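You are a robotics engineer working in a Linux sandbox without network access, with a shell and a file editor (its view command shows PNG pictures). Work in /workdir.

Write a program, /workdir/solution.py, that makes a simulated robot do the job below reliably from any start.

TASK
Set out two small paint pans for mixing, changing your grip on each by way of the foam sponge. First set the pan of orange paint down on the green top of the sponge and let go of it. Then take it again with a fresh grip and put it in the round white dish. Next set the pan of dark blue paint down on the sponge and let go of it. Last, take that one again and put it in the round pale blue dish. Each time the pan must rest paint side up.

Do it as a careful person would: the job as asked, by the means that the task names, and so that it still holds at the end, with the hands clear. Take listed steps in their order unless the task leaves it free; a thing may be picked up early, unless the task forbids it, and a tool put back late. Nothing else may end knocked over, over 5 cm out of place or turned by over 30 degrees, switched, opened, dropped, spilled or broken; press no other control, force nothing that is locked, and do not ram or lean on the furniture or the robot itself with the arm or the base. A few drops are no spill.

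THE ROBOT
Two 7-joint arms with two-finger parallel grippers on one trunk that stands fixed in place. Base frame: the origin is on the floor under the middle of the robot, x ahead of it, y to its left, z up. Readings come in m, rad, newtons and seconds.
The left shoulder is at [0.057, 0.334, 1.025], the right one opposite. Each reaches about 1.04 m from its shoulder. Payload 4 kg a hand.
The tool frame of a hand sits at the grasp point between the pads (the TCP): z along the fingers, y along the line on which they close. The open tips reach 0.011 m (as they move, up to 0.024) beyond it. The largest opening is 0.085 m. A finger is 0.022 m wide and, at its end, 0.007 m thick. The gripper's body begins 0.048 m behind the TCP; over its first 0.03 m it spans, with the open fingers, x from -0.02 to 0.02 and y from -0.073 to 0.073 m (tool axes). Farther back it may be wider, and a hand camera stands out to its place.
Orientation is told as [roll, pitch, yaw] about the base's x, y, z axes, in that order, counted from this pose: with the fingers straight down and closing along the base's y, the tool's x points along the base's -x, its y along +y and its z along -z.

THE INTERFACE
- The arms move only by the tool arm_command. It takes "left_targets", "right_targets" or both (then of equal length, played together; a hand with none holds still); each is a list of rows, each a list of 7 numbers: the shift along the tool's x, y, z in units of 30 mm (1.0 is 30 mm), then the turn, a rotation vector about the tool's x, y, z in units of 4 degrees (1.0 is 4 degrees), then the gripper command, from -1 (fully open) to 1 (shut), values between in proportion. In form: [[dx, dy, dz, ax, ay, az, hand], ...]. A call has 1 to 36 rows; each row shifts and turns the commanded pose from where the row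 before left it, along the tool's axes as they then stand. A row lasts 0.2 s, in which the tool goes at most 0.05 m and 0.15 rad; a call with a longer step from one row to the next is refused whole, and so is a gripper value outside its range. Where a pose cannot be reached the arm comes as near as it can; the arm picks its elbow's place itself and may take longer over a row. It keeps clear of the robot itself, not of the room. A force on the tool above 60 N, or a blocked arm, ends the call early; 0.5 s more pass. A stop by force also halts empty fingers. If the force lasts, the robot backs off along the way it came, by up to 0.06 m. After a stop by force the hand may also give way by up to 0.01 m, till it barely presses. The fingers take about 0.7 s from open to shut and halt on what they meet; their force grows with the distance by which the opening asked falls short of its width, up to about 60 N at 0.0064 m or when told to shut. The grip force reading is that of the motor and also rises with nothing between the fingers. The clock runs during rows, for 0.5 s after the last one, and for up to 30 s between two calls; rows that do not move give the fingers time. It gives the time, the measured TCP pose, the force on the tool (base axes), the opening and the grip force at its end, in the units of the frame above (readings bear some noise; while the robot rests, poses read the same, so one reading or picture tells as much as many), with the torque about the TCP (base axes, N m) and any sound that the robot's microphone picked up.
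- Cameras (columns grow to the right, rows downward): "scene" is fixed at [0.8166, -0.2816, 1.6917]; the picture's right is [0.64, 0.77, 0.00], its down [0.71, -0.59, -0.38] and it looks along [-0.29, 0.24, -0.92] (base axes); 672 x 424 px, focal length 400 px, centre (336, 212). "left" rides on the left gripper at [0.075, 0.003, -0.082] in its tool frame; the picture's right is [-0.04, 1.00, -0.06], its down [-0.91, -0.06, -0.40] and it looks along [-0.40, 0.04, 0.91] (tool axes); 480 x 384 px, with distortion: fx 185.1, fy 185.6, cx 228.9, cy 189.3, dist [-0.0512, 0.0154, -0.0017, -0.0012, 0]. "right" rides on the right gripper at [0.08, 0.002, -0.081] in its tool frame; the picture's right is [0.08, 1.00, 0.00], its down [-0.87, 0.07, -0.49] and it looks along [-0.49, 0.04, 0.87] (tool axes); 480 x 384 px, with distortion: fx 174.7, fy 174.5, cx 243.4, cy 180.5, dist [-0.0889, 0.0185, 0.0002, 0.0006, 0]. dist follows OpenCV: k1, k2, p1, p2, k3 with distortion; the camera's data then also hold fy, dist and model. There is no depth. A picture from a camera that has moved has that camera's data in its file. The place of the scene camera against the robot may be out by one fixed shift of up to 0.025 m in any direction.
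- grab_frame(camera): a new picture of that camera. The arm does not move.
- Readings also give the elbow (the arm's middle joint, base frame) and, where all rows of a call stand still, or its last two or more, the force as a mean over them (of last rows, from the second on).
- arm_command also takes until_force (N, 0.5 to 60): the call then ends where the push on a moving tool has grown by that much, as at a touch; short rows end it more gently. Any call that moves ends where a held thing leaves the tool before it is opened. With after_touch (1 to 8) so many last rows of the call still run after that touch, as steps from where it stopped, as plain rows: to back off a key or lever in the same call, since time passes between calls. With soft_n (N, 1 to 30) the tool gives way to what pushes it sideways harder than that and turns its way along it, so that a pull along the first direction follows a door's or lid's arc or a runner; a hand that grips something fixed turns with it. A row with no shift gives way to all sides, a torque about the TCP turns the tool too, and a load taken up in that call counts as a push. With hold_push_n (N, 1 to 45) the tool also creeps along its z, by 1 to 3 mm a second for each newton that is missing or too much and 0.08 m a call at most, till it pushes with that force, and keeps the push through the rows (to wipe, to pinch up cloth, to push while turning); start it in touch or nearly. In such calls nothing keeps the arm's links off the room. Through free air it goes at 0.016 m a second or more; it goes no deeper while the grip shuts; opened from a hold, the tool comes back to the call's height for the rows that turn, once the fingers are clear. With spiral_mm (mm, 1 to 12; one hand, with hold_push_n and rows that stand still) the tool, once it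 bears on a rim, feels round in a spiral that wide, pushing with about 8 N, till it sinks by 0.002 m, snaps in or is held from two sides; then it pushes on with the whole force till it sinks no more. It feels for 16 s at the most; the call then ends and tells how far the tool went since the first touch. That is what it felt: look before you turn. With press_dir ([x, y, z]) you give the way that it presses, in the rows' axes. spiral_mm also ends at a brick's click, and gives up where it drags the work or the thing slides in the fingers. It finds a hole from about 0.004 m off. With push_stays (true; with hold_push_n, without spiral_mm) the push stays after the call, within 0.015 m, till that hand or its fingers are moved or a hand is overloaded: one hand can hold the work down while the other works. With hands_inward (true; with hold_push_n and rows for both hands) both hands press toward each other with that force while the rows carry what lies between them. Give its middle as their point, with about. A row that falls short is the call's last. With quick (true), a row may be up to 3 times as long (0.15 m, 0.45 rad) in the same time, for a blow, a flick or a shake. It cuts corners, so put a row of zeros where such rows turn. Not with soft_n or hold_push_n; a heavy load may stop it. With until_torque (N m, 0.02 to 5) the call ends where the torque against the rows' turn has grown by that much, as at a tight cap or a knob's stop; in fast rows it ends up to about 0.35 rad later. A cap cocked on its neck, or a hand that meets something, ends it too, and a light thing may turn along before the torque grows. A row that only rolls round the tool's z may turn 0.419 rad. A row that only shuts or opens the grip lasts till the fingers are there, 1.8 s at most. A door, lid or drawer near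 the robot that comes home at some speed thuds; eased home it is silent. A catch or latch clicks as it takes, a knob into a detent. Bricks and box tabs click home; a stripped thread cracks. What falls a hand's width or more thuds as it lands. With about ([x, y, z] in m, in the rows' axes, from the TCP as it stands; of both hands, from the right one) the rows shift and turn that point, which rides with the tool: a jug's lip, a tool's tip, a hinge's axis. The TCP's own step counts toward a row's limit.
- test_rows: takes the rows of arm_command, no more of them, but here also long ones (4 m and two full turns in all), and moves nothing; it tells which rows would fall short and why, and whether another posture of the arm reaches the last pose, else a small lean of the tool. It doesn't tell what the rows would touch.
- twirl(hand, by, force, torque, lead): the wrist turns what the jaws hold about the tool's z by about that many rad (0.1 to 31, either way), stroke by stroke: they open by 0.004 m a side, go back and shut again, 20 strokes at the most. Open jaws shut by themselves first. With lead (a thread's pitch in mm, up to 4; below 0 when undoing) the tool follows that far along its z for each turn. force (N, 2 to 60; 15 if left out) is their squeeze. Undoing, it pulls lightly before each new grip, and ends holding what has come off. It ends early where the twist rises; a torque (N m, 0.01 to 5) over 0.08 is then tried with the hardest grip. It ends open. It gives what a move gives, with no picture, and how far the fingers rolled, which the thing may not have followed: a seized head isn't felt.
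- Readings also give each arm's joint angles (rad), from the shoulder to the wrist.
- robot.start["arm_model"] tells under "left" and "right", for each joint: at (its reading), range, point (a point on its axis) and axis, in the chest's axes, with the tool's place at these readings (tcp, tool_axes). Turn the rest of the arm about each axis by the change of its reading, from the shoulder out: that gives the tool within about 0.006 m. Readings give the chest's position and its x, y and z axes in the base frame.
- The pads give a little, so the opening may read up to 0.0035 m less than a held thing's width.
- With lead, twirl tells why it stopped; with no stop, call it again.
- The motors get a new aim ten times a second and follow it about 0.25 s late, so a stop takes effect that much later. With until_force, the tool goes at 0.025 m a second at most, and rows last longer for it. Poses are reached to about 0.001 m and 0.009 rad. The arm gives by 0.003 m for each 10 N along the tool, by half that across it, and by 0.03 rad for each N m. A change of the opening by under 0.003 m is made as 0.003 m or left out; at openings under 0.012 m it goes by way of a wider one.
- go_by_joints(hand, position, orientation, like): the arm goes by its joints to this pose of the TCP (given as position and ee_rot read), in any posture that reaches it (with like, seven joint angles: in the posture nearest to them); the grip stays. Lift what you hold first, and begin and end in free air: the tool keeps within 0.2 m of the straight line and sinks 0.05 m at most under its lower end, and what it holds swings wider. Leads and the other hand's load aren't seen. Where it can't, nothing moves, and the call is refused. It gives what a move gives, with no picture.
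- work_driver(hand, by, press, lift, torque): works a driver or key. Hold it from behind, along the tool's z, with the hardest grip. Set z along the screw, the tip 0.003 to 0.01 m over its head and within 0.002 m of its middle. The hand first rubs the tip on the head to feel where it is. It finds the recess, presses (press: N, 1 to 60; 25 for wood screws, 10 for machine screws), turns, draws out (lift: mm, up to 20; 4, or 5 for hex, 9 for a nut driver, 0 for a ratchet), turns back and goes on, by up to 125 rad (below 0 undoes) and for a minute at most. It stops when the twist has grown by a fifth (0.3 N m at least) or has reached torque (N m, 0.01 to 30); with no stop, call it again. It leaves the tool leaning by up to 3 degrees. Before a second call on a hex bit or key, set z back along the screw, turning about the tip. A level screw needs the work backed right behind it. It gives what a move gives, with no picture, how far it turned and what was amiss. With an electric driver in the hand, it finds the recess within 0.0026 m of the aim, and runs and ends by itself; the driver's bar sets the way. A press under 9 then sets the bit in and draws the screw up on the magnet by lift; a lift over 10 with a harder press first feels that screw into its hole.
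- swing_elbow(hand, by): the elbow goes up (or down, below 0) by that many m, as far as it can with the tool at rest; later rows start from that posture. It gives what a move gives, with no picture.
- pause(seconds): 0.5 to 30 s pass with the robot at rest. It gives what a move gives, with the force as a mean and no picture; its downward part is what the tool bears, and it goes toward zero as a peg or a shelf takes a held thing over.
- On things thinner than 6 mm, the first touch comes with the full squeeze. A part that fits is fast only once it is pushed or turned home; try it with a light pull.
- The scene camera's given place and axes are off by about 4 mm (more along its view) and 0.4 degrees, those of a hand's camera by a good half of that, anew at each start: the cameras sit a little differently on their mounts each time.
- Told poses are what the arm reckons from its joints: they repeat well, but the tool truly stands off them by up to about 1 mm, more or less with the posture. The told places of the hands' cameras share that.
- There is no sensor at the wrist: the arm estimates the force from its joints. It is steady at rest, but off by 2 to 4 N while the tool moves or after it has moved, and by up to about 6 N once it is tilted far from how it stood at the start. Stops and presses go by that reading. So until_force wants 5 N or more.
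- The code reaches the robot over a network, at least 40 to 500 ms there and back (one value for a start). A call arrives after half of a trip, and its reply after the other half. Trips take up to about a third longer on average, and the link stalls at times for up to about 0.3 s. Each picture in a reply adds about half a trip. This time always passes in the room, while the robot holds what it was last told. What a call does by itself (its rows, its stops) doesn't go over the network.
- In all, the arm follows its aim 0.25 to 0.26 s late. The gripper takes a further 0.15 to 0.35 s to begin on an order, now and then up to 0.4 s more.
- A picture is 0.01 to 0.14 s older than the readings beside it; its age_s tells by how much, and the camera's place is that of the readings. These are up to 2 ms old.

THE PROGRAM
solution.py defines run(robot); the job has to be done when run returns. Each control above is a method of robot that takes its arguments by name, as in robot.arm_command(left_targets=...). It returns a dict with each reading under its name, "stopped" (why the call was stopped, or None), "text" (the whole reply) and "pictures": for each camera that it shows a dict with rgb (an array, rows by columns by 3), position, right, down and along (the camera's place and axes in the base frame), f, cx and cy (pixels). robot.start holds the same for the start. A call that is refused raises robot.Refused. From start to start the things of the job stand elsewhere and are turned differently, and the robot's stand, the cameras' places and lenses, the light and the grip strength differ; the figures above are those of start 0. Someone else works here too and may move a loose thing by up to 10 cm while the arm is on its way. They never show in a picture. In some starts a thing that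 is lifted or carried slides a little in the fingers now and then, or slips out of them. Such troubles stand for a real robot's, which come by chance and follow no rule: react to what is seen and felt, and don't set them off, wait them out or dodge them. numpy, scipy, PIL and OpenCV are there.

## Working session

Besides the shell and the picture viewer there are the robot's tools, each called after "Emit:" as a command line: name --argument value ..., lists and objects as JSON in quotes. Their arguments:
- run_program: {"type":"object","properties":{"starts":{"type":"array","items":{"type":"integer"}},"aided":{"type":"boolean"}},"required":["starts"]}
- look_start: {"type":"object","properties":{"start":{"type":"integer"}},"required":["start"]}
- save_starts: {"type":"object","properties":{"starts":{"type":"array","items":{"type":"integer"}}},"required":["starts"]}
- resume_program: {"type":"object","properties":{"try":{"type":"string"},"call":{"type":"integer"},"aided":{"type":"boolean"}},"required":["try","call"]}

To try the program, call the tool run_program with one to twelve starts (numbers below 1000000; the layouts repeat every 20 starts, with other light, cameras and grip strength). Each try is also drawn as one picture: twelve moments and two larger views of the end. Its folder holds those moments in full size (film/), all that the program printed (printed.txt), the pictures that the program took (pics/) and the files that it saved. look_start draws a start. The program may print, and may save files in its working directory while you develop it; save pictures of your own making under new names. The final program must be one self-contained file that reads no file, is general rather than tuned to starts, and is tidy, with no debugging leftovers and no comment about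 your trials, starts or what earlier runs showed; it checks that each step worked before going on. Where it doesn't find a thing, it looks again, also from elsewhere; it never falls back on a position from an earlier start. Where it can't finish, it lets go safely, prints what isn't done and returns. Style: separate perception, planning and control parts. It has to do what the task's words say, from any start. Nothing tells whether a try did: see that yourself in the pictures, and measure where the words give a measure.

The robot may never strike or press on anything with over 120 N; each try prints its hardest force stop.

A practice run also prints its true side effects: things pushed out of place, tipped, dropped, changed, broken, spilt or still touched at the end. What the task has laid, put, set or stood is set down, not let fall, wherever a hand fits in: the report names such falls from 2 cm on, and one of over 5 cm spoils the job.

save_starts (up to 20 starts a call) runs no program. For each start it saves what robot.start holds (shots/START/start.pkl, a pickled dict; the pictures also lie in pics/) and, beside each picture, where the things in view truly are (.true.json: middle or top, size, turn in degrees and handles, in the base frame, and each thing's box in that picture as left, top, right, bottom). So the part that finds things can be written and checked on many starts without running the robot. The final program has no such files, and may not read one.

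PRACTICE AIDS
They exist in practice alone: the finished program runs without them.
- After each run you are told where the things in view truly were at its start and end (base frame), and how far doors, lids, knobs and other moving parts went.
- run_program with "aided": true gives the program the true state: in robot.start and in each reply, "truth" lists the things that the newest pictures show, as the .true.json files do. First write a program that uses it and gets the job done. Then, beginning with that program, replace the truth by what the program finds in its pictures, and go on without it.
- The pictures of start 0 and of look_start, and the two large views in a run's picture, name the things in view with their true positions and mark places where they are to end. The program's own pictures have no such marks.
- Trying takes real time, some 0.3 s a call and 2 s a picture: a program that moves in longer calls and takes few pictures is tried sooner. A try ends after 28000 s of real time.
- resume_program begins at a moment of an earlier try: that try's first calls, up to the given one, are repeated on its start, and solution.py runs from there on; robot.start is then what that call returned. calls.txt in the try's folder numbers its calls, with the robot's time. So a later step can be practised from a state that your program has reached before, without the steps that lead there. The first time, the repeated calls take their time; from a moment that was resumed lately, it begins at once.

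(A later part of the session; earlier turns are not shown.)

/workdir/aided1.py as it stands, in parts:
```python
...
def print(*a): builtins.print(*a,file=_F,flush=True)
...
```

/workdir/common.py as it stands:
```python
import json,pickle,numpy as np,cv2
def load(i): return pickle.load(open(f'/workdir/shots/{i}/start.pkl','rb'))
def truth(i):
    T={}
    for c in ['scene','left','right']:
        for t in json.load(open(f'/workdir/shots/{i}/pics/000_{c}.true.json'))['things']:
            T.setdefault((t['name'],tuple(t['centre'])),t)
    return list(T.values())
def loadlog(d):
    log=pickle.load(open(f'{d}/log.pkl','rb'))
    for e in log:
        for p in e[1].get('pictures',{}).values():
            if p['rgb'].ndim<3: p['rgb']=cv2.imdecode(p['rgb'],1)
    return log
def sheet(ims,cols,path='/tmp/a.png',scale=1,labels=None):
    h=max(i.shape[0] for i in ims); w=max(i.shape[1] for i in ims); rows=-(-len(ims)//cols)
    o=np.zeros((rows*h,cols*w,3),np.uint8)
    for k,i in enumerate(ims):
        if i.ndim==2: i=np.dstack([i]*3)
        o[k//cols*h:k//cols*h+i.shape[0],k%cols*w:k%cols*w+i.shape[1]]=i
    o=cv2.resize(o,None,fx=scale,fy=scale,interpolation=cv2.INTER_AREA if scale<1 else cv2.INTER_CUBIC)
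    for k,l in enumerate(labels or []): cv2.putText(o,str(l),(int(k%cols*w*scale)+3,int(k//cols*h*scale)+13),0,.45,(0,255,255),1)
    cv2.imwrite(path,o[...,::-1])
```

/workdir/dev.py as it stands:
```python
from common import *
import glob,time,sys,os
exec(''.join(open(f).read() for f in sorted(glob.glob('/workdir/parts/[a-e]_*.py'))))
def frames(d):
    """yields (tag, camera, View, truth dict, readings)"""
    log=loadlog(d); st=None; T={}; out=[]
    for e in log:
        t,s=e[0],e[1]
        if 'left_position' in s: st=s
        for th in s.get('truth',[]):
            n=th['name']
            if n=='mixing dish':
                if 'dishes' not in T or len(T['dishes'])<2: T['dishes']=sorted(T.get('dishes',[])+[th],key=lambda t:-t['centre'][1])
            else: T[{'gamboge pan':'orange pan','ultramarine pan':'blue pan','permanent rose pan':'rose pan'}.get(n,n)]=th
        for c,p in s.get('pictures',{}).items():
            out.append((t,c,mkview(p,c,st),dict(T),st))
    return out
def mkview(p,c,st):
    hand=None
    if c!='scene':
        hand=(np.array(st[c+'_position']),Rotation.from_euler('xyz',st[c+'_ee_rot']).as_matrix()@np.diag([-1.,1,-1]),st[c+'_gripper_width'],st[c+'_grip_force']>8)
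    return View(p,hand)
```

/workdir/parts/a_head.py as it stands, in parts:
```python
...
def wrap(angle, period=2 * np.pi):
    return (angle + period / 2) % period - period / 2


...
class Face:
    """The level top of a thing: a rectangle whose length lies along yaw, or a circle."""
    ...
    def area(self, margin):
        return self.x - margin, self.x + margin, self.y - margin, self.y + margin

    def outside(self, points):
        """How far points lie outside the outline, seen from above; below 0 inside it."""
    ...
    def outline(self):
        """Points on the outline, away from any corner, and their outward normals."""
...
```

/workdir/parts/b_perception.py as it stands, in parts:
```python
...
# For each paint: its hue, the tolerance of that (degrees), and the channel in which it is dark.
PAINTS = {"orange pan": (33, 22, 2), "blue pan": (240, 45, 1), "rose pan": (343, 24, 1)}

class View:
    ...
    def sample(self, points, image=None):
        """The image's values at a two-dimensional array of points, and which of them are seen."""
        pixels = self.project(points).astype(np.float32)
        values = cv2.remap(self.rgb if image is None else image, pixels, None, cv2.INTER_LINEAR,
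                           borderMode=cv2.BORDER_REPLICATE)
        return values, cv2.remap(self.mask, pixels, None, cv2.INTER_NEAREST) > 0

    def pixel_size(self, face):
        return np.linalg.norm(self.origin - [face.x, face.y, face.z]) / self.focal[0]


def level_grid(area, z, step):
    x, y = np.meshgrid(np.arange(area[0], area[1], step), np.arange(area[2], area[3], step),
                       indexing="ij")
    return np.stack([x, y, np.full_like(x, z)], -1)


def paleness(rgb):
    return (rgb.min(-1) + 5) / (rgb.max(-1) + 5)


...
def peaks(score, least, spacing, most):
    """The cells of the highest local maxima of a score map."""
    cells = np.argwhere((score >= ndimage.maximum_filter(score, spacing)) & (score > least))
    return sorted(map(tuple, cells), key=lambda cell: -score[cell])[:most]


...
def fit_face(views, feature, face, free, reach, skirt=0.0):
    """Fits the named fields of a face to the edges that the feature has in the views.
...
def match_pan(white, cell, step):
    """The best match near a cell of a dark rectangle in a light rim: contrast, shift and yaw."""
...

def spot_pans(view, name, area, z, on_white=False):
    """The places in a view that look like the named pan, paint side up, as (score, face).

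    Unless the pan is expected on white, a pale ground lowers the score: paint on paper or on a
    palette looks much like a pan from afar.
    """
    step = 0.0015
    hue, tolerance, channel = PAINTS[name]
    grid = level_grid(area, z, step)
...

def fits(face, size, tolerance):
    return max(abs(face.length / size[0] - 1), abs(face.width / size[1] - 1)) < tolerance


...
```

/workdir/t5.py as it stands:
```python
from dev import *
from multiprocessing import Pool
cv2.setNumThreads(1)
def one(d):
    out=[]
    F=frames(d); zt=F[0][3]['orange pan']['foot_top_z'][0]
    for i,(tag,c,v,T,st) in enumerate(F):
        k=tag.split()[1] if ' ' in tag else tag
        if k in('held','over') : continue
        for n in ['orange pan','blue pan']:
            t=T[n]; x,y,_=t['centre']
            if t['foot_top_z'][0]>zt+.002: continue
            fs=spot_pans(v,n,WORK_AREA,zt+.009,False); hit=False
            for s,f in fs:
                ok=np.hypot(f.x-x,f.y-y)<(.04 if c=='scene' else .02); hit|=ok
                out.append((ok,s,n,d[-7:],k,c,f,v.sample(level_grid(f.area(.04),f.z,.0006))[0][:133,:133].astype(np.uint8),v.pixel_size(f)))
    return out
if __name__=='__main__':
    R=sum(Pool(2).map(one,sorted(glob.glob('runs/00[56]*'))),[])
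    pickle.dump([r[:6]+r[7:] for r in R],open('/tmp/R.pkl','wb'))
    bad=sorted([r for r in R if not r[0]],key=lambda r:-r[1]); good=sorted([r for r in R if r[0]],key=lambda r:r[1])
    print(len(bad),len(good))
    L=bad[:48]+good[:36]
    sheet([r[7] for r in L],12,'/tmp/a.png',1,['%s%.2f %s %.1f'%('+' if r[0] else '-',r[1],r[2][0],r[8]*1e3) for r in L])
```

View /tmp/a.png

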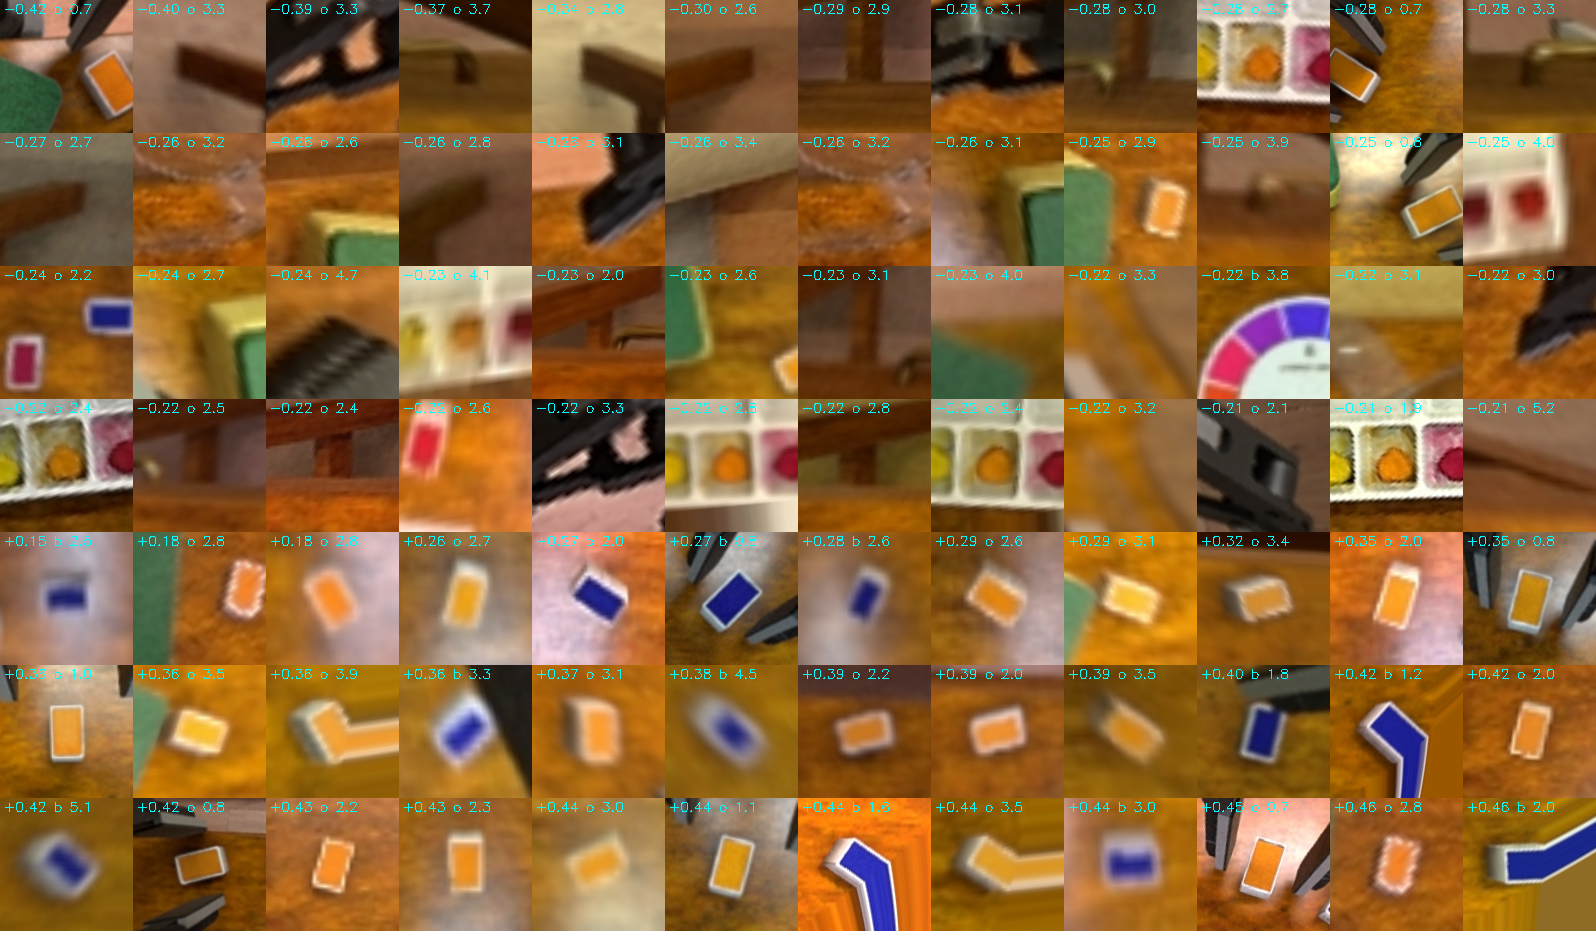

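```bash
cd /workdir && cat > t6.py <<'EOF'
from dev import *
from multiprocessing import Pool
cv2.setNumThreads(1)
def feats(view,pan,name):
    ch=PAINTS[name][2]
    pts,nr=pan.outline(); px=view.pixel_size(pan)
    inner=replace(pan,length=pan.length-.016,width=pan.width-.013).outline()[0]
    paint=np.median(view.sample(inner[None])[0][0],0)
    off=np.linspace(-.0025,.0015,9)
    rgb,seen=view.sample(pts[:,None]+off[:,None]*nr[:,None])
    k=rgb[...,ch].argmax(1); rim=rgb[np.arange(32),k]
    bey=view.sample((pts+.008*nr)[None])[0][0]
    gain=np.median(((rim[:,ch]-paint[ch])/(paint.max()+15)).reshape(4,8),1)
    pal=np.median((paleness(rim)-paleness(paint)).reshape(4,8),1)
    ridge=np.median(((rim[:,ch]-bey[:,ch])/(rim[:,ch]+15)).reshape(4,8),1)
    return [px*1e3,gain.min(),np.percentile((rim[:,ch]-paint[ch])/(paint.max()+15),10),pal.min(),np.sort(ridge)[1],np.percentile(rim.max(1),15)/paint.max(),paleness(paint),cv2.cvtColor(paint[None,None]/255,cv2.COLOR_RGB2HSV)[0,0,0]]
def one(d):
    out=[]
    if isinstance(d,int):
        s=load(d); T={{'gamboge pan':'orange pan','ultramarine pan':'blue pan'}.get(t['name']):t for t in truth(d)}
        F=[('start',c,mkview(p,c,s),T,s) for c,p in s['pictures'].items()]
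    else: F=frames(d)[3:]
    zt=F[0][3]['orange pan']['foot_top_z'][0]
    for i,(tag,c,v,T,st) in enumerate(F):
        k=tag.split()[1] if ' ' in tag else tag
        if k in('held','over') : continue
        for n in ['orange pan','blue pan']:
            t=T[n]; x,y,_=t['centre']
            fs=spot_pans(v,n,WORK_AREA,t['foot_top_z'][1],False)
            for s,f in fs:
                e=np.hypot(f.x-x,f.y-y)
                ok=e<(.04 if c=='scene' else .02) and s==max(s for s,f in fs if np.hypot(f.x-x,f.y-y)<.04)
                out.append((ok,s,n,str(d)[-7:],k,c,feats(v,f,n),v.sample(level_grid(f.area(.04),f.z,.0006))[0][:133,:133].astype(np.uint8)))
    return out
if __name__=='__main__':
    R=sum(Pool(2).map(one,sorted(glob.glob('runs/00[56]*'))+list(range(40))),[])
    pickle.dump(R,open('/tmp/R.pkl','wb'))
    np.set_printoptions(precision=2,suppress=True,linewidth=200)
    for n in ['orange pan','blue pan']:
      for lo,hi in[(0,1.6),(1.6,9)]:
        G=np.array([r[6] for r in R if r[0] and r[2]==n and lo<r[6][0]<hi]); B=np.array([r[6] for r in R if not r[0] and r[2]==n and lo<r[6][0]<hi])
        print(n,lo,len(G),len(B),'px gainmin gain10 pal ridge bright ppale hue'); print(np.percentile(G,[0,2,10,50,100],axis=0)); 
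        if len(B): print(np.percentile(B,[0,50,90,98,100],axis=0))
EOF
time OMP_NUM_THREADS=1 python3 t6.py
```

```text
orange pan 0 119 36 px gainmin gain10 pal ridge bright ppale hue
[[ 0.69  0.23  0.21  0.3  -0.16  0.7   0.02 28.47]
 [ 0.7   0.32  0.3   0.38 -0.11  0.73  0.02 28.81]
 [ 0.77  0.39  0.37  0.46 -0.06  0.78  0.03 29.44]
 [ 1.09  0.53  0.5   0.63  0.53  0.88  0.07 34.07]
 [ 1.6   0.74  0.71  0.81  0.91  1.06  0.3  42.05]]
[[ 0.63 -0.07 -0.07 -0.04 -0.45  0.44  0.04 21.74]
 [ 1.11  0.08  0.05  0.06 -0.07  0.99  0.11 30.21]
 [ 1.5   0.48  0.23  0.21  0.05  1.7   0.59 37.11]
 [ 1.59  0.66  0.51  0.32  0.14  2.6   0.73 38.31]
 [ 1.6   0.74  0.53  0.52  0.15  2.63  0.76 38.79]]
orange pan 1.6 180 649 px gainmin gain10 pal ridge bright ppale hue
[[ 1.61  0.16  0.15  0.18 -0.26  0.76  0.02 27.11]
 [ 1.64  0.18  0.17  0.19 -0.16  0.81  0.02 28.46]
 [ 1.77  0.24  0.23  0.29 -0.09  0.85  0.04 30.26]
 [ 2.36  0.43  0.41  0.5   0.55  0.92  0.1  34.31]
 [ 3.93  0.76  0.76  0.85  0.88  1.05  0.36 45.36]]
[[  1.62  -0.13  -0.37  -0.48  -0.81   0.5    0.03   1.85]
 [  2.75   0.1    0.06   0.04  -0.08   1.02   0.22  31.83]
 [  4.06   0.47   0.38   0.34   0.09   1.86   0.67  45.41]
 [  5.19   1.05   0.71   0.56   0.21   4.09   0.8   53.5 ]
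 [  6.06   2.68   2.48   0.9    0.44   8.44   0.96 350.96]]
blue pan 0 123 4 px gainmin gain10 pal ridge bright ppale hue
[[  0.62   0.04   0.02   0.07   0.07   1.01   0.15 233.56]
 [  0.7    0.6    0.57   0.43   0.08   1.06   0.19 234.36]
 [  0.77   0.76   0.72   0.58   0.15   1.17   0.21 236.13]
 [  1.05   0.95   0.91   0.65   0.43   1.4    0.25 239.05]
 [  1.6    1.54   1.49   0.78   0.6    2.11   0.33 246.29]]
[[  1.25   0.08   0.08  -0.08  -0.02   0.6    0.05 211.84]
 [  1.38   0.53   0.35   0.18   0.     1.13   0.19 225.31]
 [  1.51   0.96   0.68   0.37   0.     1.54   0.29 236.93]
 [  1.52   0.97   0.72   0.39   0.     1.56   0.3  237.21]
 [  1.53   0.98   0.73   0.4    0.     1.56   0.31 237.28]]
blue pan 1.6 184 113 px gainmin gain10 pal ridge bright ppale hue
[[  1.63   0.01   0.01   0.01  -0.2    0.97   0.17 233.29]
 [  1.64   0.49   0.48   0.39  -0.07   1.04   0.18 234.08]
 [  1.79   0.6    0.58   0.5    0.05   1.11   0.2  236.47]
 [  2.45   0.86   0.8    0.61   0.34   1.34   0.24 239.11]
 [  5.04   1.53   1.33   0.75   0.65   1.83   0.48 248.76]]
[[  1.73   0.07   0.04  -0.13  -0.26   0.65   0.03 211.17]
 [  2.91   0.5    0.3    0.3   -0.04   1.06   0.26 234.62]
 [  3.9    1.57   1.45   0.55   0.09   2.46   0.46 241.07]
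 [  4.48   1.94   1.86   0.64   0.36   3.25   0.66 251.31]
 [  6.58   2.2    2.18   0.66   0.51   3.59   0.79 283.79]]
real	0m56.168s
user	1m42.781s
sys	0m5.212s
```

```bash
cd /workdir && cat > t7.py <<'EOF'
from common import *
R=pickle.load(open('/tmp/R.pkl','rb'))
def sc(r):
    px,g,g10,pal,ridge,br,pp,hue=r[6]
    h0,tol=(35,15) if r[2][0]=='o' else (240,20)
    if pp>.55 or br<.55 or abs(hue-h0)>tol or pal<.12 or g10<.1: return 0
    return min(pal,g10)*(.5+np.clip(ridge,0,.5))
bad=sorted([r for r in R if not r[0]],key=lambda r:-sc(r)); good=sorted([r for r in R if r[0]],key=sc)
print(sum(sc(r)>0 for r in bad),[(round(sc(r),2)) for r in bad if r[6][0]<1.6 and sc(r)>0],[round(sc(r),2) for r in good if r[6][0]<1.6][:12])
L=bad[:48]+good[:36]
sheet([r[7] for r in L],12,'/tmp/a.png',1,['%s%.2f %.2f %.1f'%('+' if r[0] else '-',sc(r),r[1],r[6][0]) for r in L])
EOF
python3 t7.py
```

```text
172 [np.float32(0.2), np.float32(0.15), np.float32(0.14), np.float32(0.09), np.float32(0.06), np.float32(0.05), np.float32(0.05)] [0, 0, np.float32(0.2), np.float32(0.23), np.float32(0.24), np.float32(0.24), np.float32(0.24), np.float32(0.25), np.float32(0.26), np.float32(0.26), np.float32(0.26), np.float32(0.26)]
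```

View /tmp/a.png

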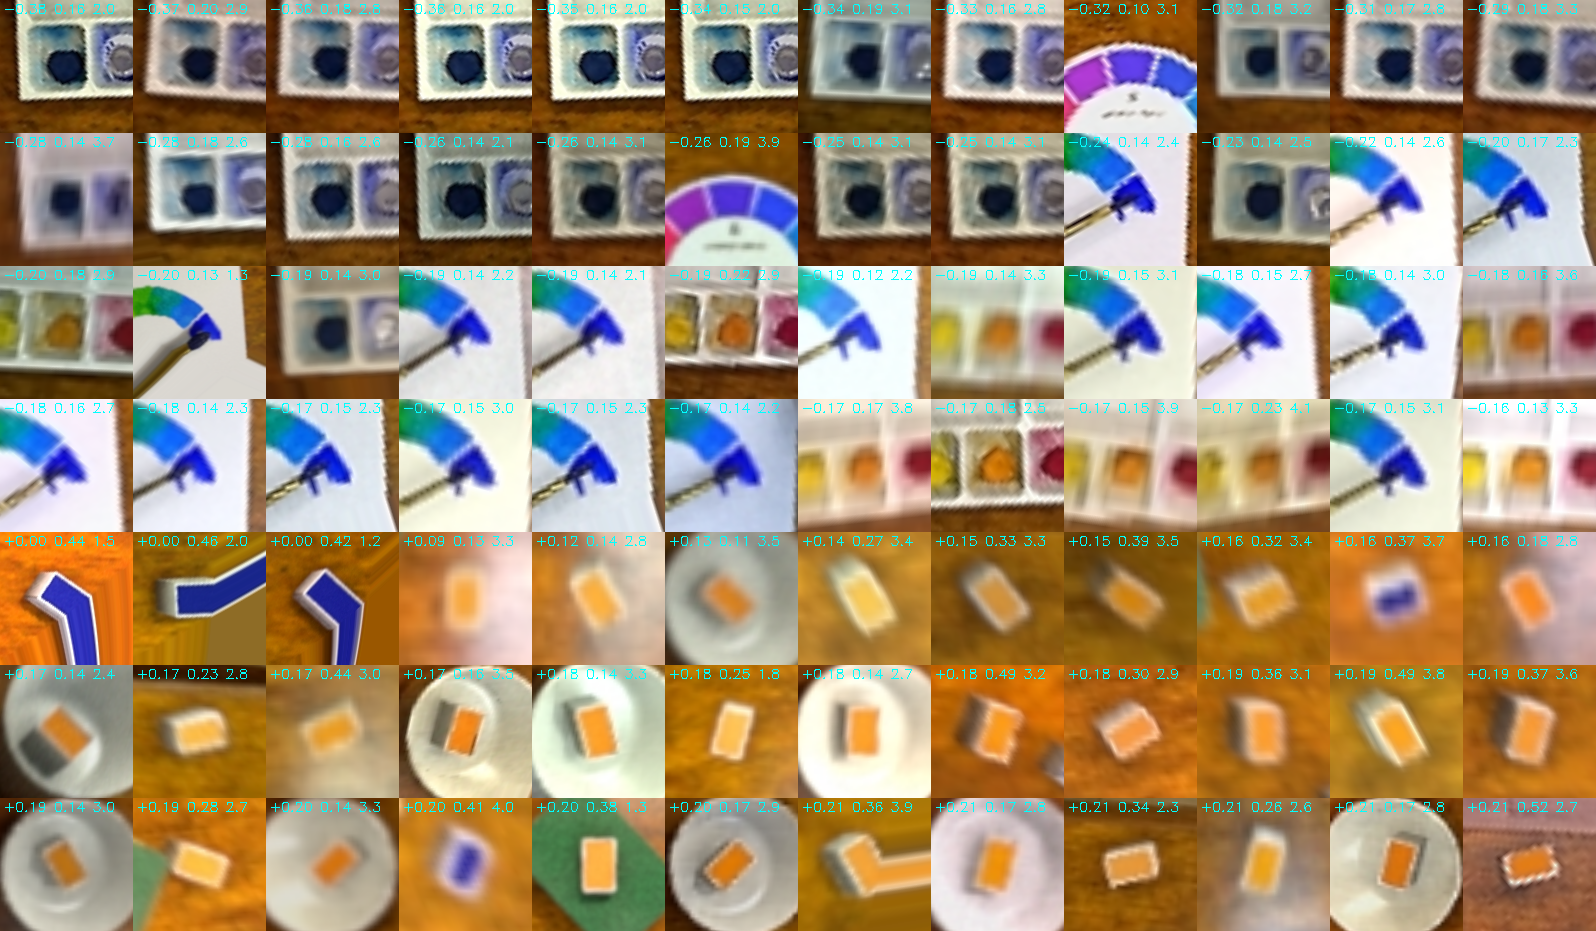

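```bash
cd /workdir && python3 - <<'EOF'
s=open('parts/b_perception.py').read()
a=s.index('def spot_pans('); b=s.index('def fits(')
new='''def has_rim(view, pan, channel):
    """Whether a strong colour shows inside a pan's outline, and a white rim on all four sides."""
    points, normals = pan.outline()
    paint = np.median(view.sample((points + 2 * points.mean(0))[None] / 3)[0][0], 0)
    offsets = np.linspace(-0.0025, 0.0015, 9)[:, None]
    across = view.sample(points[:, None] + offsets * normals[:, None])[0]
    rim = across[np.arange(len(points)), across[..., channel].argmax(1)]
    sides = np.median(rim.reshape(4, -1, 3), 1)
    paler = paleness(sides).min() - paleness(paint)
    return (paleness(paint) < 0.55 and paler > min(0.22, 0.00035 / view.pixel_size(pan))
            and sides.max(1).min() > 0.55 * paint.max())


def spot_pans(view, name, area, z, on_white=False):
    """The places in a view that look like the named pan, paint side up, as (score, face).

    Unless the pan is expected on white, a pale ground lowers the score: paint on paper or on a
    palette looks much like a pan from afar.
    """
    step = 0.0015
    hue, tolerance, channel = PAINTS[name]
    grid = level_grid(area, z, step)
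    rgb, seen = view.sample(grid)
    hsv = cv2.cvtColor(cv2.GaussianBlur(rgb / 255, (0, 0), 1.5), cv2.COLOR_RGB2HSV)
    coloured = (np.abs(wrap(hsv[..., 0] - hue, 360)) < tolerance) & (hsv[..., 1] > 0.22) & seen
    white = np.ascontiguousarray(rgb[..., channel])
    filled = cv2.morphologyEx(white, cv2.MORPH_CLOSE,
                              cv2.getStructuringElement(cv2.MORPH_ELLIPSE, (17, 17)))
    enclosed = cv2.GaussianBlur((filled - white) / (filled + 25) * coloured, (0, 0), 3)
    found = []
    for cell in peaks(enclosed * coloured, 0.08, 9, 80):
        contrast, shift, yaw = match_pan(white, cell, step)
        if contrast < 0.2:
            continue
        paint = Face(*(grid[cell] + shift), yaw, *(np.array(PAN_SIZE[:2]) - 2 * PAN_RIM))
        paint, on_edge, share = fit_face([view], lambda image: -image[..., channel], paint,
                                         ("x", "y", "yaw", "length", "width"), 0.004)
        pan = replace(paint, length=paint.length + 2 * PAN_RIM, width=paint.width + 2 * PAN_RIM)
        if (on_edge > 0.8 and share > 0.6 and fits(pan, PAN_SIZE, 0.3)
                and pan.length > 1.2 * pan.width and has_rim(view, pan, channel)):
            near = level_grid(pan.area(0.04), z, 0.002)
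            ground = view.sample(near)[0][np.abs(pan.outside(near) - 0.014) < 0.007]
            plain = 1 if on_white else np.mean(paleness(ground) < 0.75)
            found.append((contrast * on_edge * (0.25 + 0.75 * plain ** 3), pan))
    return [(score, pan) for score, pan in found
            if not any(other > score and pan.gap(rival) < 0.01 for other, rival in found)]


'''
s=s[:a]+new+s[b:]
s=s.replace('{"orange pan": (33, 22, 2), "blue pan": (240, 45, 1), "rose pan": (343, 24, 1)}','{"orange pan": (35, 18, 2), "blue pan": (242, 24, 1), "rose pan": (343, 24, 1)}')
open('parts/b_perception.py','w').write(s)
EOF
time OMP_NUM_THREADS=1 python3 t5.py; python3 t3.py | grep -E "MISS|pan"; ls runs/003_start0 runs/004_start19; cut -c1-170 runs/004_start19/printed.txt | head -70
```

```text
59 246
MISS runs/005_start0 pic low left orange pan
MISS runs/006_start10 pic low left blue pan
MISS runs/006_start6 pic low right blue pan
high blue pan 23 [ 0.57  0.   -5.36 -1.13 -1.57 -2.84 -3.67] [ 0.61  0.    0.66  1.18 -0.14 -1.38 -1.73] [ 0.66  0.    3.28  3.57  1.43 -0.42 -0.46]
high orange pan 19 [ 0.38  0.   -4.28 -1.02 -0.89 -3.61 -4.58] [ 0.58  0.   -0.41  1.36 -0.29 -2.23 -2.4 ] [ 0.77  0.    2.91  4.46  1.08 -0.95 -0.81]
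hover blue pan 27 [ 0.45  0.   -4.47 -1.93 -1.06 -2.3  -2.54] [ 0.62  0.    0.73  0.81  0.09 -0.86 -1.01] [0.65 0.   2.7  3.17 1.09 0.01 0.1 ]
hover orange pan 28 [ 0.39  0.   -3.72 -1.63 -1.31 -2.28 -2.7 ] [ 0.66  0.    0.12  0.39 -0.28 -0.74 -1.13] [0.81 0.   9.74 5.09 1.04 0.17 0.38]
low blue pan 25 [ 0.26  0.   -4.98 -1.93 -0.88 -2.28 -1.82] [ 0.48  0.    0.78  0.72 -0.07 -0.5  -0.6 ] [0.67 0.   3.46 2.99 1.44 1.39 0.47]
low orange pan 25 [ 0.37  0.   -2.96 -1.58 -0.95 -2.37 -1.79] [ 0.57  0.   -0.02  0.36 -0.07 -0.05 -0.61] [0.67 0.   5.36 4.55 0.95 1.55 0.68]
placed blue pan 24 [ 0.44  0.   -4.22 -1.47 -1.11 -2.22 -2.57] [ 0.61  0.    0.94  1.12 -0.14 -1.04 -0.99] [0.7  0.   2.66 2.92 0.91 0.03 0.18]
placed orange pan 24 [ 0.42  0.   -4.64 -1.61 -1.2  -2.55 -2.34] [ 0.7   0.    0.05  1.12 -0.1  -1.05 -1.08] [ 0.83  0.1   3.46  2.71  1.88 -0.    0.52]
slipped blue pan 1 [ 0.63  0.    1.24  1.74 -0.34 -1.09 -1.49] [ 0.63  0.    1.24  1.74 -0.34 -1.09 -1.49] [ 0.63  0.    1.24  1.74 -0.34 -1.09 -1.49]
slipped orange pan 1 [ 0.5   0.   -0.23 -1.79 -1.1  -0.88 -0.54] [ 0.5   0.   -0.23 -1.79 -1.1  -0.88 -0.54] [ 0.5   0.   -0.23 -1.79 -1.1  -0.88 -0.54]
runs/003_start0:
calls.txt
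film
film.png
log.pkl
pics
printed.txt
solution.py

runs/004_start19:
calls.txt
film
film.png
log.pkl
pics
printed.txt
solution.py
<class 'list'> ['Refused', 'start']
{'stopped': None, 'text': 'every row is in reach', 'every row is in reach': '', 'pictures': {}}
{'stopped': None, 'text': 'left hand would fall short: row 2 (row 2: joint 7 at its end (1 is at the shoulder); short by 0.248 m and 0.0 rad; no clear posture reaches the
{'stopped': None, 'text': 'every row is in reach', 'every row is in reach': '', 'pictures': {}}
{'stopped': None, 'text': 'left hand would fall short: row 1 (row 1: joint 6, 7 at its end (1 is at the shoulder); short by 0.005 m and 0.0 rad; another posture of the ar
a left t 2.2 err mm [-0.4 -0.6 -0.2] pos [0.4996, 0.1494, 1.0328] rot [0.001, -0.003, 0.299] F [-1.4, 1.8, 0.6] w 0.0852 gf 0.0 None []
a right t 3.2 err mm [-0.1 -0.4  0.5] pos [0.4999, -0.2204, 1.0335] rot [0.003, -0.004, 0.0] F [1.7, 0.7, -0.5] w 0.0852 gf 0.1 None []
a right t 7.5 err mm [0. 0. 0.] pos [0.5, -0.22, 1.033] rot [0.002, -0.002, -2.499] F [1.5, 0.2, 0.9] w 0.0852 gf 0.1 None []
a right t 10.6 err mm [ 0.8 -0.2  0.2] pos [0.5008, -0.1502, 1.0632] rot [-0.021, 1.304, -1.597] F [-1.4, -4.6, 0.7] w 0.0852 gf 0.0 None []
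a left t 11.8 err mm [-0.4  0.1 -0.1] pos [0.4996, 0.0801, 1.0329] rot [0.005, 0.002, 0.004] F [-1.4, 0.2, -0.2] w 0.0396 gf 0.1 None []
dict_keys(['stopped', 'text', 'taken', 'truth', 'pictures']) taken
a left t 13.3 err mm [-0.4  1.2 -0.3] pos [0.4996, 0.0812, 1.0327] rot [-0.002, -0.003, 0.255] F [-1.4, -0.2, 0.2] w 0.0396 gf 0.0 None []
a left t 14.2 err mm [-0.4  1.3 -0.2] pos [0.4996, 0.0813, 1.0328] rot [-0.002, -0.002, 0.263] F [-1.3, 0.1, 0.1] w 0.0396 gf 0.1 None []
a left t 15.2 err mm [ -80.9 -196.6   -1.6] pos [0.4991, 0.0834, 1.0314] rot [-0.002, -0.002, 0.272] F [-0.7, -0.2, 0.4] w 0.0396 gf 0.0 None []
a right t 18.9 err mm [-0.1  0.2  0.4] pos [0.5799, -0.2198, 1.0334] rot [0.004, 0.258, -3.138] F [1.1, 1.6, 2.2] w 0.0852 gf 0.0 None []
t: 18.9
left_position: [0.4991, 0.0835, 1.0315]
left_ee_rot: [-0.009, -0.002, 0.272]
left_ft_force: [-0.8, 0.5, 0.1]
left_torque: [-0.01, -0.11, 0.11]
left_gripper_width: 0.0396
left_grip_force: 0.0
left_joint angles: [1.14, 1.119, 1.976, 1.311, -1.201, 2.042, -3.061]
left_elbow: [0.2321, -0.01, 1.2029]
right_position: [0.5799, -0.2198, 1.0334]
right_ee_rot: [0.004, 0.258, -3.138]
right_ft_force: [1.1, 1.6, 2.2]
right_torque: [-0.34, 0.45, 0.04]
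right_gripper_width: 0.0852
right_grip_force: 0.0
right_joint angles: [0.431, 0.37, 0.272, 1.482, -0.054, 1.049, -0.164]
right_elbow: [0.2021, -0.2711, 1.4158]
right joints allow a turn about the tool's z of: [3.491, -4.014]
chest position: [0.0001, -0.0001, 1.0249]
chest axes: [[1.0, 0.0001, 0.0], [-0.0001, 1.0, 0.0], [0.0, 0.0, 1.0]]
real	0m24.067s
user	0m42.621s
sys	0m2.454s
```

View /tmp/a.png

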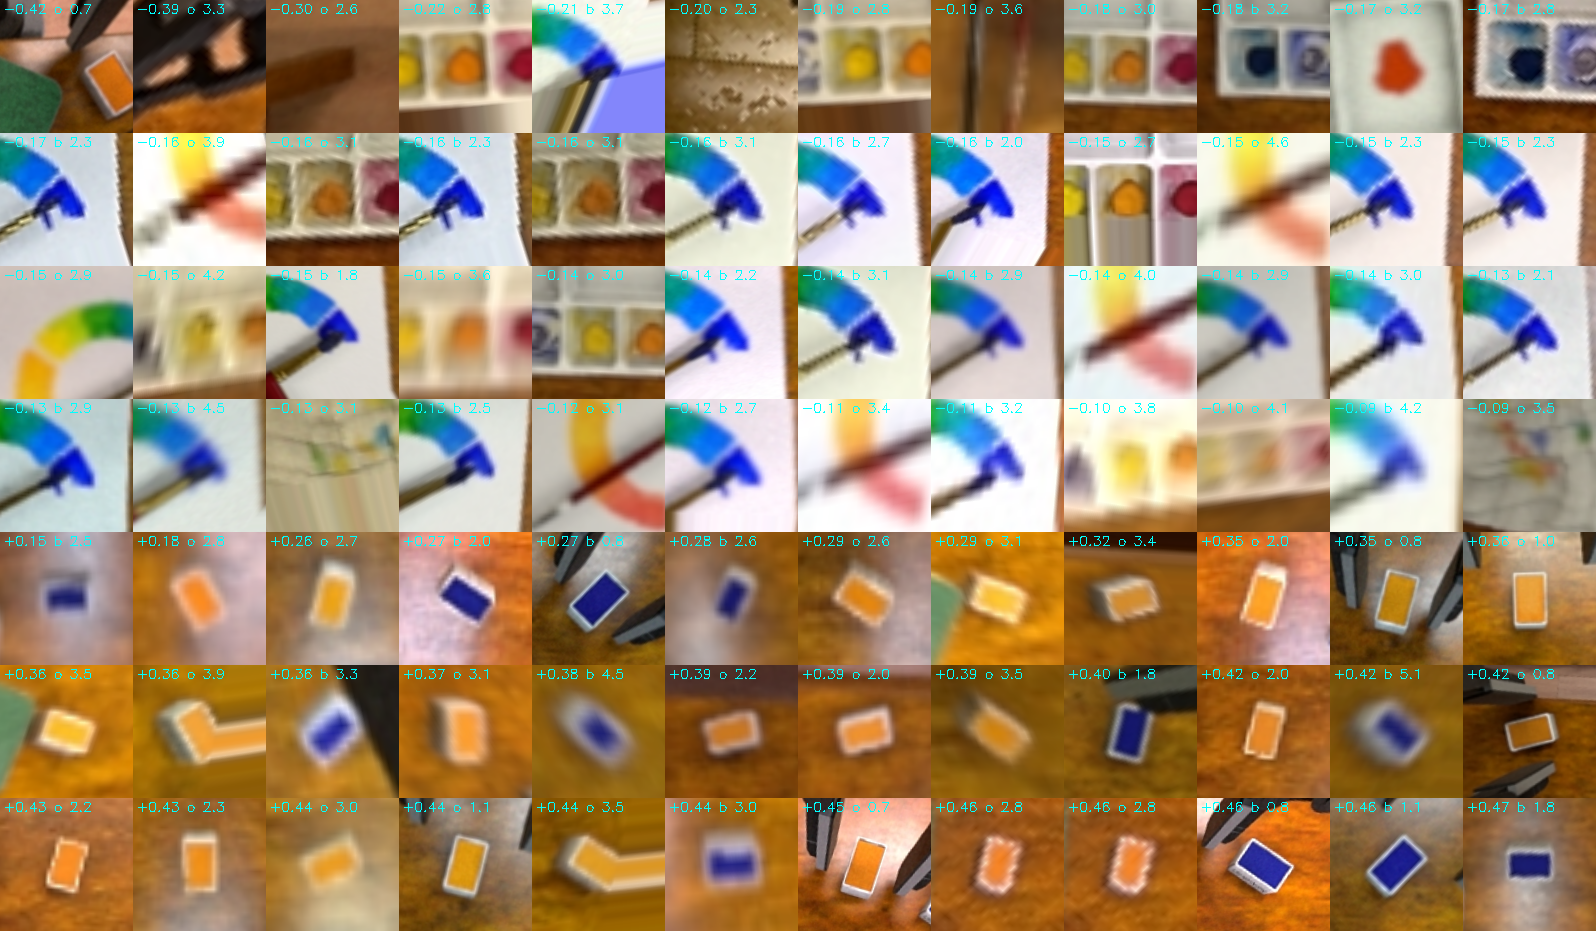

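```bash
cd /workdir && cat > t4.py <<'EOF'
from dev import *
import dev
np.set_printoptions(precision=2,suppress=True,linewidth=220)
ls=dev.least_squares
def spy(f,x0,**k):
    r=ls(f,x0,**k); print('r0',f(x0)[:-5]); print('r1',r.fun[:-5],r.status,r.nfev,1e3*(r.x-x0)); return r
ims=[]
for d in ['runs/006_start6']:
    F=frames(d); zt=F[0][3]['orange pan']['foot_top_z'][0]
    for tag,c,view,T,st in F[6:]:
        k=tag.split()[1]
        if k!='low': continue
        p=np.array(st[c+'_position'])
        name=n=min(['orange pan','blue pan'],key=lambda n:np.linalg.norm(p[:2]-T[n]['centre'][:2])); t=T[n]; x,y,_=t['centre']
        area=(x-.13,x+.13,y-.13,y+.13); z=t['foot_top_z'][1]
        if not spot_pans(view,n,area,z,False):
            dev.least_squares=spy; print(d,t['yaw']); spot_pans(view,n,area,z,False); dev.least_squares=ls
            ims.append(view.sample(level_grid((x-.03,x+.03,y-.03,y+.03),z,.0002))[0].astype(np.uint8))
R=pickle.load(open('/tmp/R.pkl','rb'))
r=sorted([r for r in R if not r[0]],key=lambda r:-r[1])[0]; print(r[:6]); ims.append(cv2.resize(r[6],(300,300)))
sheet(ims,2,'/tmp/a.png',1.5)
EOF
python3 t4.py; grep -n -i -B1 -A12 sponge runs/003_start0/printed.txt | cut -c1-180 | head -60
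```

```text
runs/006_start6 135.0
r0 [-3.25 -3.   -3.25 -3.25 -3.25 -3.25 -3.   -3.   -1.25 -1.25 -1.25 -1.25 -1.25 -1.25 -1.25 -1.25 -1.   -1.   -1.   -1.   -1.   -0.75 -0.75 -0.75 -1.5  -1.5  -1.5  -1.5  -1.5  -1.5  -1.5  -1.5 ]
r1 [-2.17 -4.13 -6.08 -6.5  -6.51 -5.49 -3.54 -1.58  0.68  0.67  0.66  0.65  0.64  0.63  0.62  0.61  0.12  0.11  0.1   0.1   0.09  0.34  0.33  0.32 -0.07 -0.08 -0.09 -0.1  -0.11 -0.12 -0.13 -0.14] 0 15 [ 1.36  1.07 -3.15  1.71 -2.6 ]
r0 [ 0.    0.    0.    0.    0.    0.    0.    0.    0.75  0.5   0.5   0.5   0.75  0.5   0.5   0.5   0.    0.   -0.   -0.    0.    0.25  0.25  0.25 -0.   -0.   -0.   -0.   -0.25 -0.25 -0.25 -0.  ]
r1 [ 0.    0.    0.    0.    0.    0.    0.    0.    0.15 -0.09 -0.08 -0.07  0.2  -0.04 -0.03 -0.02 -0.11 -0.1  -0.1  -0.09 -0.09  0.17  0.17  0.18  0.06  0.07  0.08  0.09 -0.15 -0.14 -0.13  0.13] 4 6 [-0.22  0.14  3.01  0.03  0.37]
r0 [ 0.    0.    0.    0.    0.    0.    0.    0.    0.25 -0.    0.   -0.    0.    0.    0.    0.    0.    0.   -0.   -0.    0.    0.25  0.25  0.25  0.   -0.    0.   -0.   -0.25  0.   -0.25  0.  ]
r1 [ 0.    0.    0.    0.    0.    0.    0.    0.    0.2  -0.05 -0.04 -0.03 -0.03 -0.02 -0.01 -0.   -0.1  -0.1  -0.1  -0.09 -0.09  0.16  0.17  0.17  0.04  0.04  0.05  0.06 -0.19  0.07 -0.17  0.08] 2 4 [-0.07 -0.02  2.03  0.03 -0.02]
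(np.False_, np.float64(0.4247258139233799), 'orange pan', '_start5', 'low', 'left')
58-{'name': 'gamboge pan', 'centre': [0.6, 0.195, 0.776], 'size': [0.018, 0.029, 0.009], 'yaw': 90.0, 'tilt': 1, 'foot_top_z': [0.772, 0.781]}
59:{'name': 'sponge', 'centre': [0.6, 0.196, 0.737], 'corners': [[0.645, 0.221, 0.738], [0.559, 0.228, 0.749], [0.555, 0.171, 0.724], [0.641, 0.164, 0.724]], 'top_z': 0.752}
60-lower left t 18.7 err mm [ 0.1  0.2 -0.7] pos [0.6001, 0.1962, 0.7813] rot [-0.002, 0.001, 0.005] F [-0.2, -0.5, 0.8] w 0.0185 gf 21.7 None []
61-{'name': 'gamboge pan', 'centre': [0.6, 0.196, 0.76], 'size': [0.018, 0.029, 0.009], 'yaw': 90.0, 'tilt': 1, 'foot_top_z': [0.755, 0.764]}
62-press left t 21.1 err mm [0.7 0.1 2.3] pos [0.6007, 0.1961, 0.7753] rot [-0.002, 0.0, 0.005] F [0.5, -0.8, 3.9] w 0.0185 gf 21.5 None []
63:{'name': 'gamboge pan', 'centre': [0.601, 0.195, 0.754], 'size': [0.018, 0.029, 0.009], 'yaw': 90.0, 'tilt': 1, 'foot_top_z': [0.749, 0.758]} {'name': 'sponge', 'centre': [0.6, 
64-open left t 22.3 err mm [-0.1 -0.2 -1.8] pos [0.6006, 0.1959, 0.7735] rot [0.0, 0.0, 0.005] F [0.8, -1.0, 1.4] w 0.0403 gf 0.0 None []
65-{'name': 'gamboge pan', 'centre': [0.598, 0.195, 0.756], 'size': [0.018, 0.029, 0.009], 'yaw': 89.0, 'tilt': 0, 'foot_top_z': [0.752, 0.761]}
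66-rise left t 23.1 err mm [-0.2  0.   0.4] pos [0.5998, 0.196, 0.8084] rot [-0.001, 0.0, -0.003] F [0.0, -1.0, -0.9] w 0.0403 gf 0.1 None []
67-rise left t 24.0 err mm [-0.3  0.2 -0.5] pos [0.5997, 0.1962, 0.8575] rot [-0.001, 0.0, -0.003] F [-0.2, -1.5, -0.6] w 0.0403 gf 0.1 None []
68-rise left t 25.4 err mm [ 0.3 -0.8 -0.1] pos [0.6003, 0.1952, 0.9779] rot [0.003, 0.005, 0.003] F [-0.3, -0.2, -1.2] w 0.0403 gf 0.0 None []
69:{'name': 'gamboge pan', 'centre': [0.598, 0.195, 0.756], 'size': [0.018, 0.029, 0.009], 'yaw': 89.0, 'tilt': 0, 'foot_top_z': [0.752, 0.761]} {'name': 'sponge', 'centre': [0.6, 
70-park left t 27.6 err mm [ 0.3  0.1 -0.1] pos [0.5503, 0.4761, 1.0209] rot [-0.002, -0.003, 0.0] F [-0.3, -0.9, 0.1] w 0.0403 gf 0.0 None []
71-hover right t 30.3 err mm [  19.9 -130.7   15.1] pos [0.6179, 0.0643, 0.9891] rot [0.003, -0.004, -0.009] F [-0.9, -2.6, 1.6] w 0.0451 gf 0.0 None []
72-hover right t 34.0 err mm [  13.9 -106.8   74.9] pos [0.6119, 0.0882, 0.9689] rot [0.009, -0.003, -0.008] F [0.7, -1.9, 1.7] w 0.0451 gf 0.1 None []
73-hover right t 36.2 err mm [  9.3 -79.7  92.1] pos [0.6073, 0.1153, 0.9361] rot [0.009, -0.012, -0.017] F [1.1, -2.7, 1.2] w 0.0451 gf 0.1 None []
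74-hover right t 39.5 err mm [  3.3 -46.4  73. ] pos [0.6013, 0.1486, 0.877] rot [0.007, -0.018, -0.018] F [-1.6, -1.7, 2.2] w 0.0451 gf 0.1 None []
75-low right t 42.0 err mm [ -0.6 -30.5  60.9] pos [0.5974, 0.1645, 0.8388] rot [0.009, -0.018, -0.018] F [0.8, -0.9, 1.8] w 0.0451 gf 0.1 None []
76-grip right t 43.4 err mm [ 0.5 -0.4  0.3] pos [0.5979, 0.1641, 0.8391] rot [0.011, -0.016, -0.017] F [0.2, -0.3, 0.9] w 0.0151 gf 0.0 None []
77-{'name': 'gamboge pan', 'centre': [0.598, 0.195, 0.756], 'size': [0.018, 0.029, 0.009], 'yaw': 89.0, 'tilt': 0, 'foot_top_z': [0.752, 0.761]}
78-lift right t 44.5 err mm [ -1.9 -26.9  34.7] pos [0.5961, 0.1681, 0.8317] rot [0.011, -0.018, -0.017] F [-1.5, -1.7, 1.6] w 0.0151 gf 0.0 None []
79-{'name': 'gamboge pan', 'centre': [0.598, 0.195, 0.756], 'size': [0.018, 0.029, 0.009], 'yaw': 89.0, 'tilt': 0, 'foot_top_z': [0.752, 0.761]}
80-lift right t 46.1 err mm [ -3.  -23.9 -29.7] pos [0.595, 0.1711, 0.8373] rot [0.017, -0.019, -0.016] F [0.9, -1.6, 1.4] w 0.0151 gf 0.0 None []
81-{'name': 'gamboge pan', 'centre': [0.598, 0.195, 0.756], 'size': [0.018, 0.029, 0.009], 'yaw': 89.0, 'tilt': 0, 'foot_top_z': [0.752, 0.761]}
```

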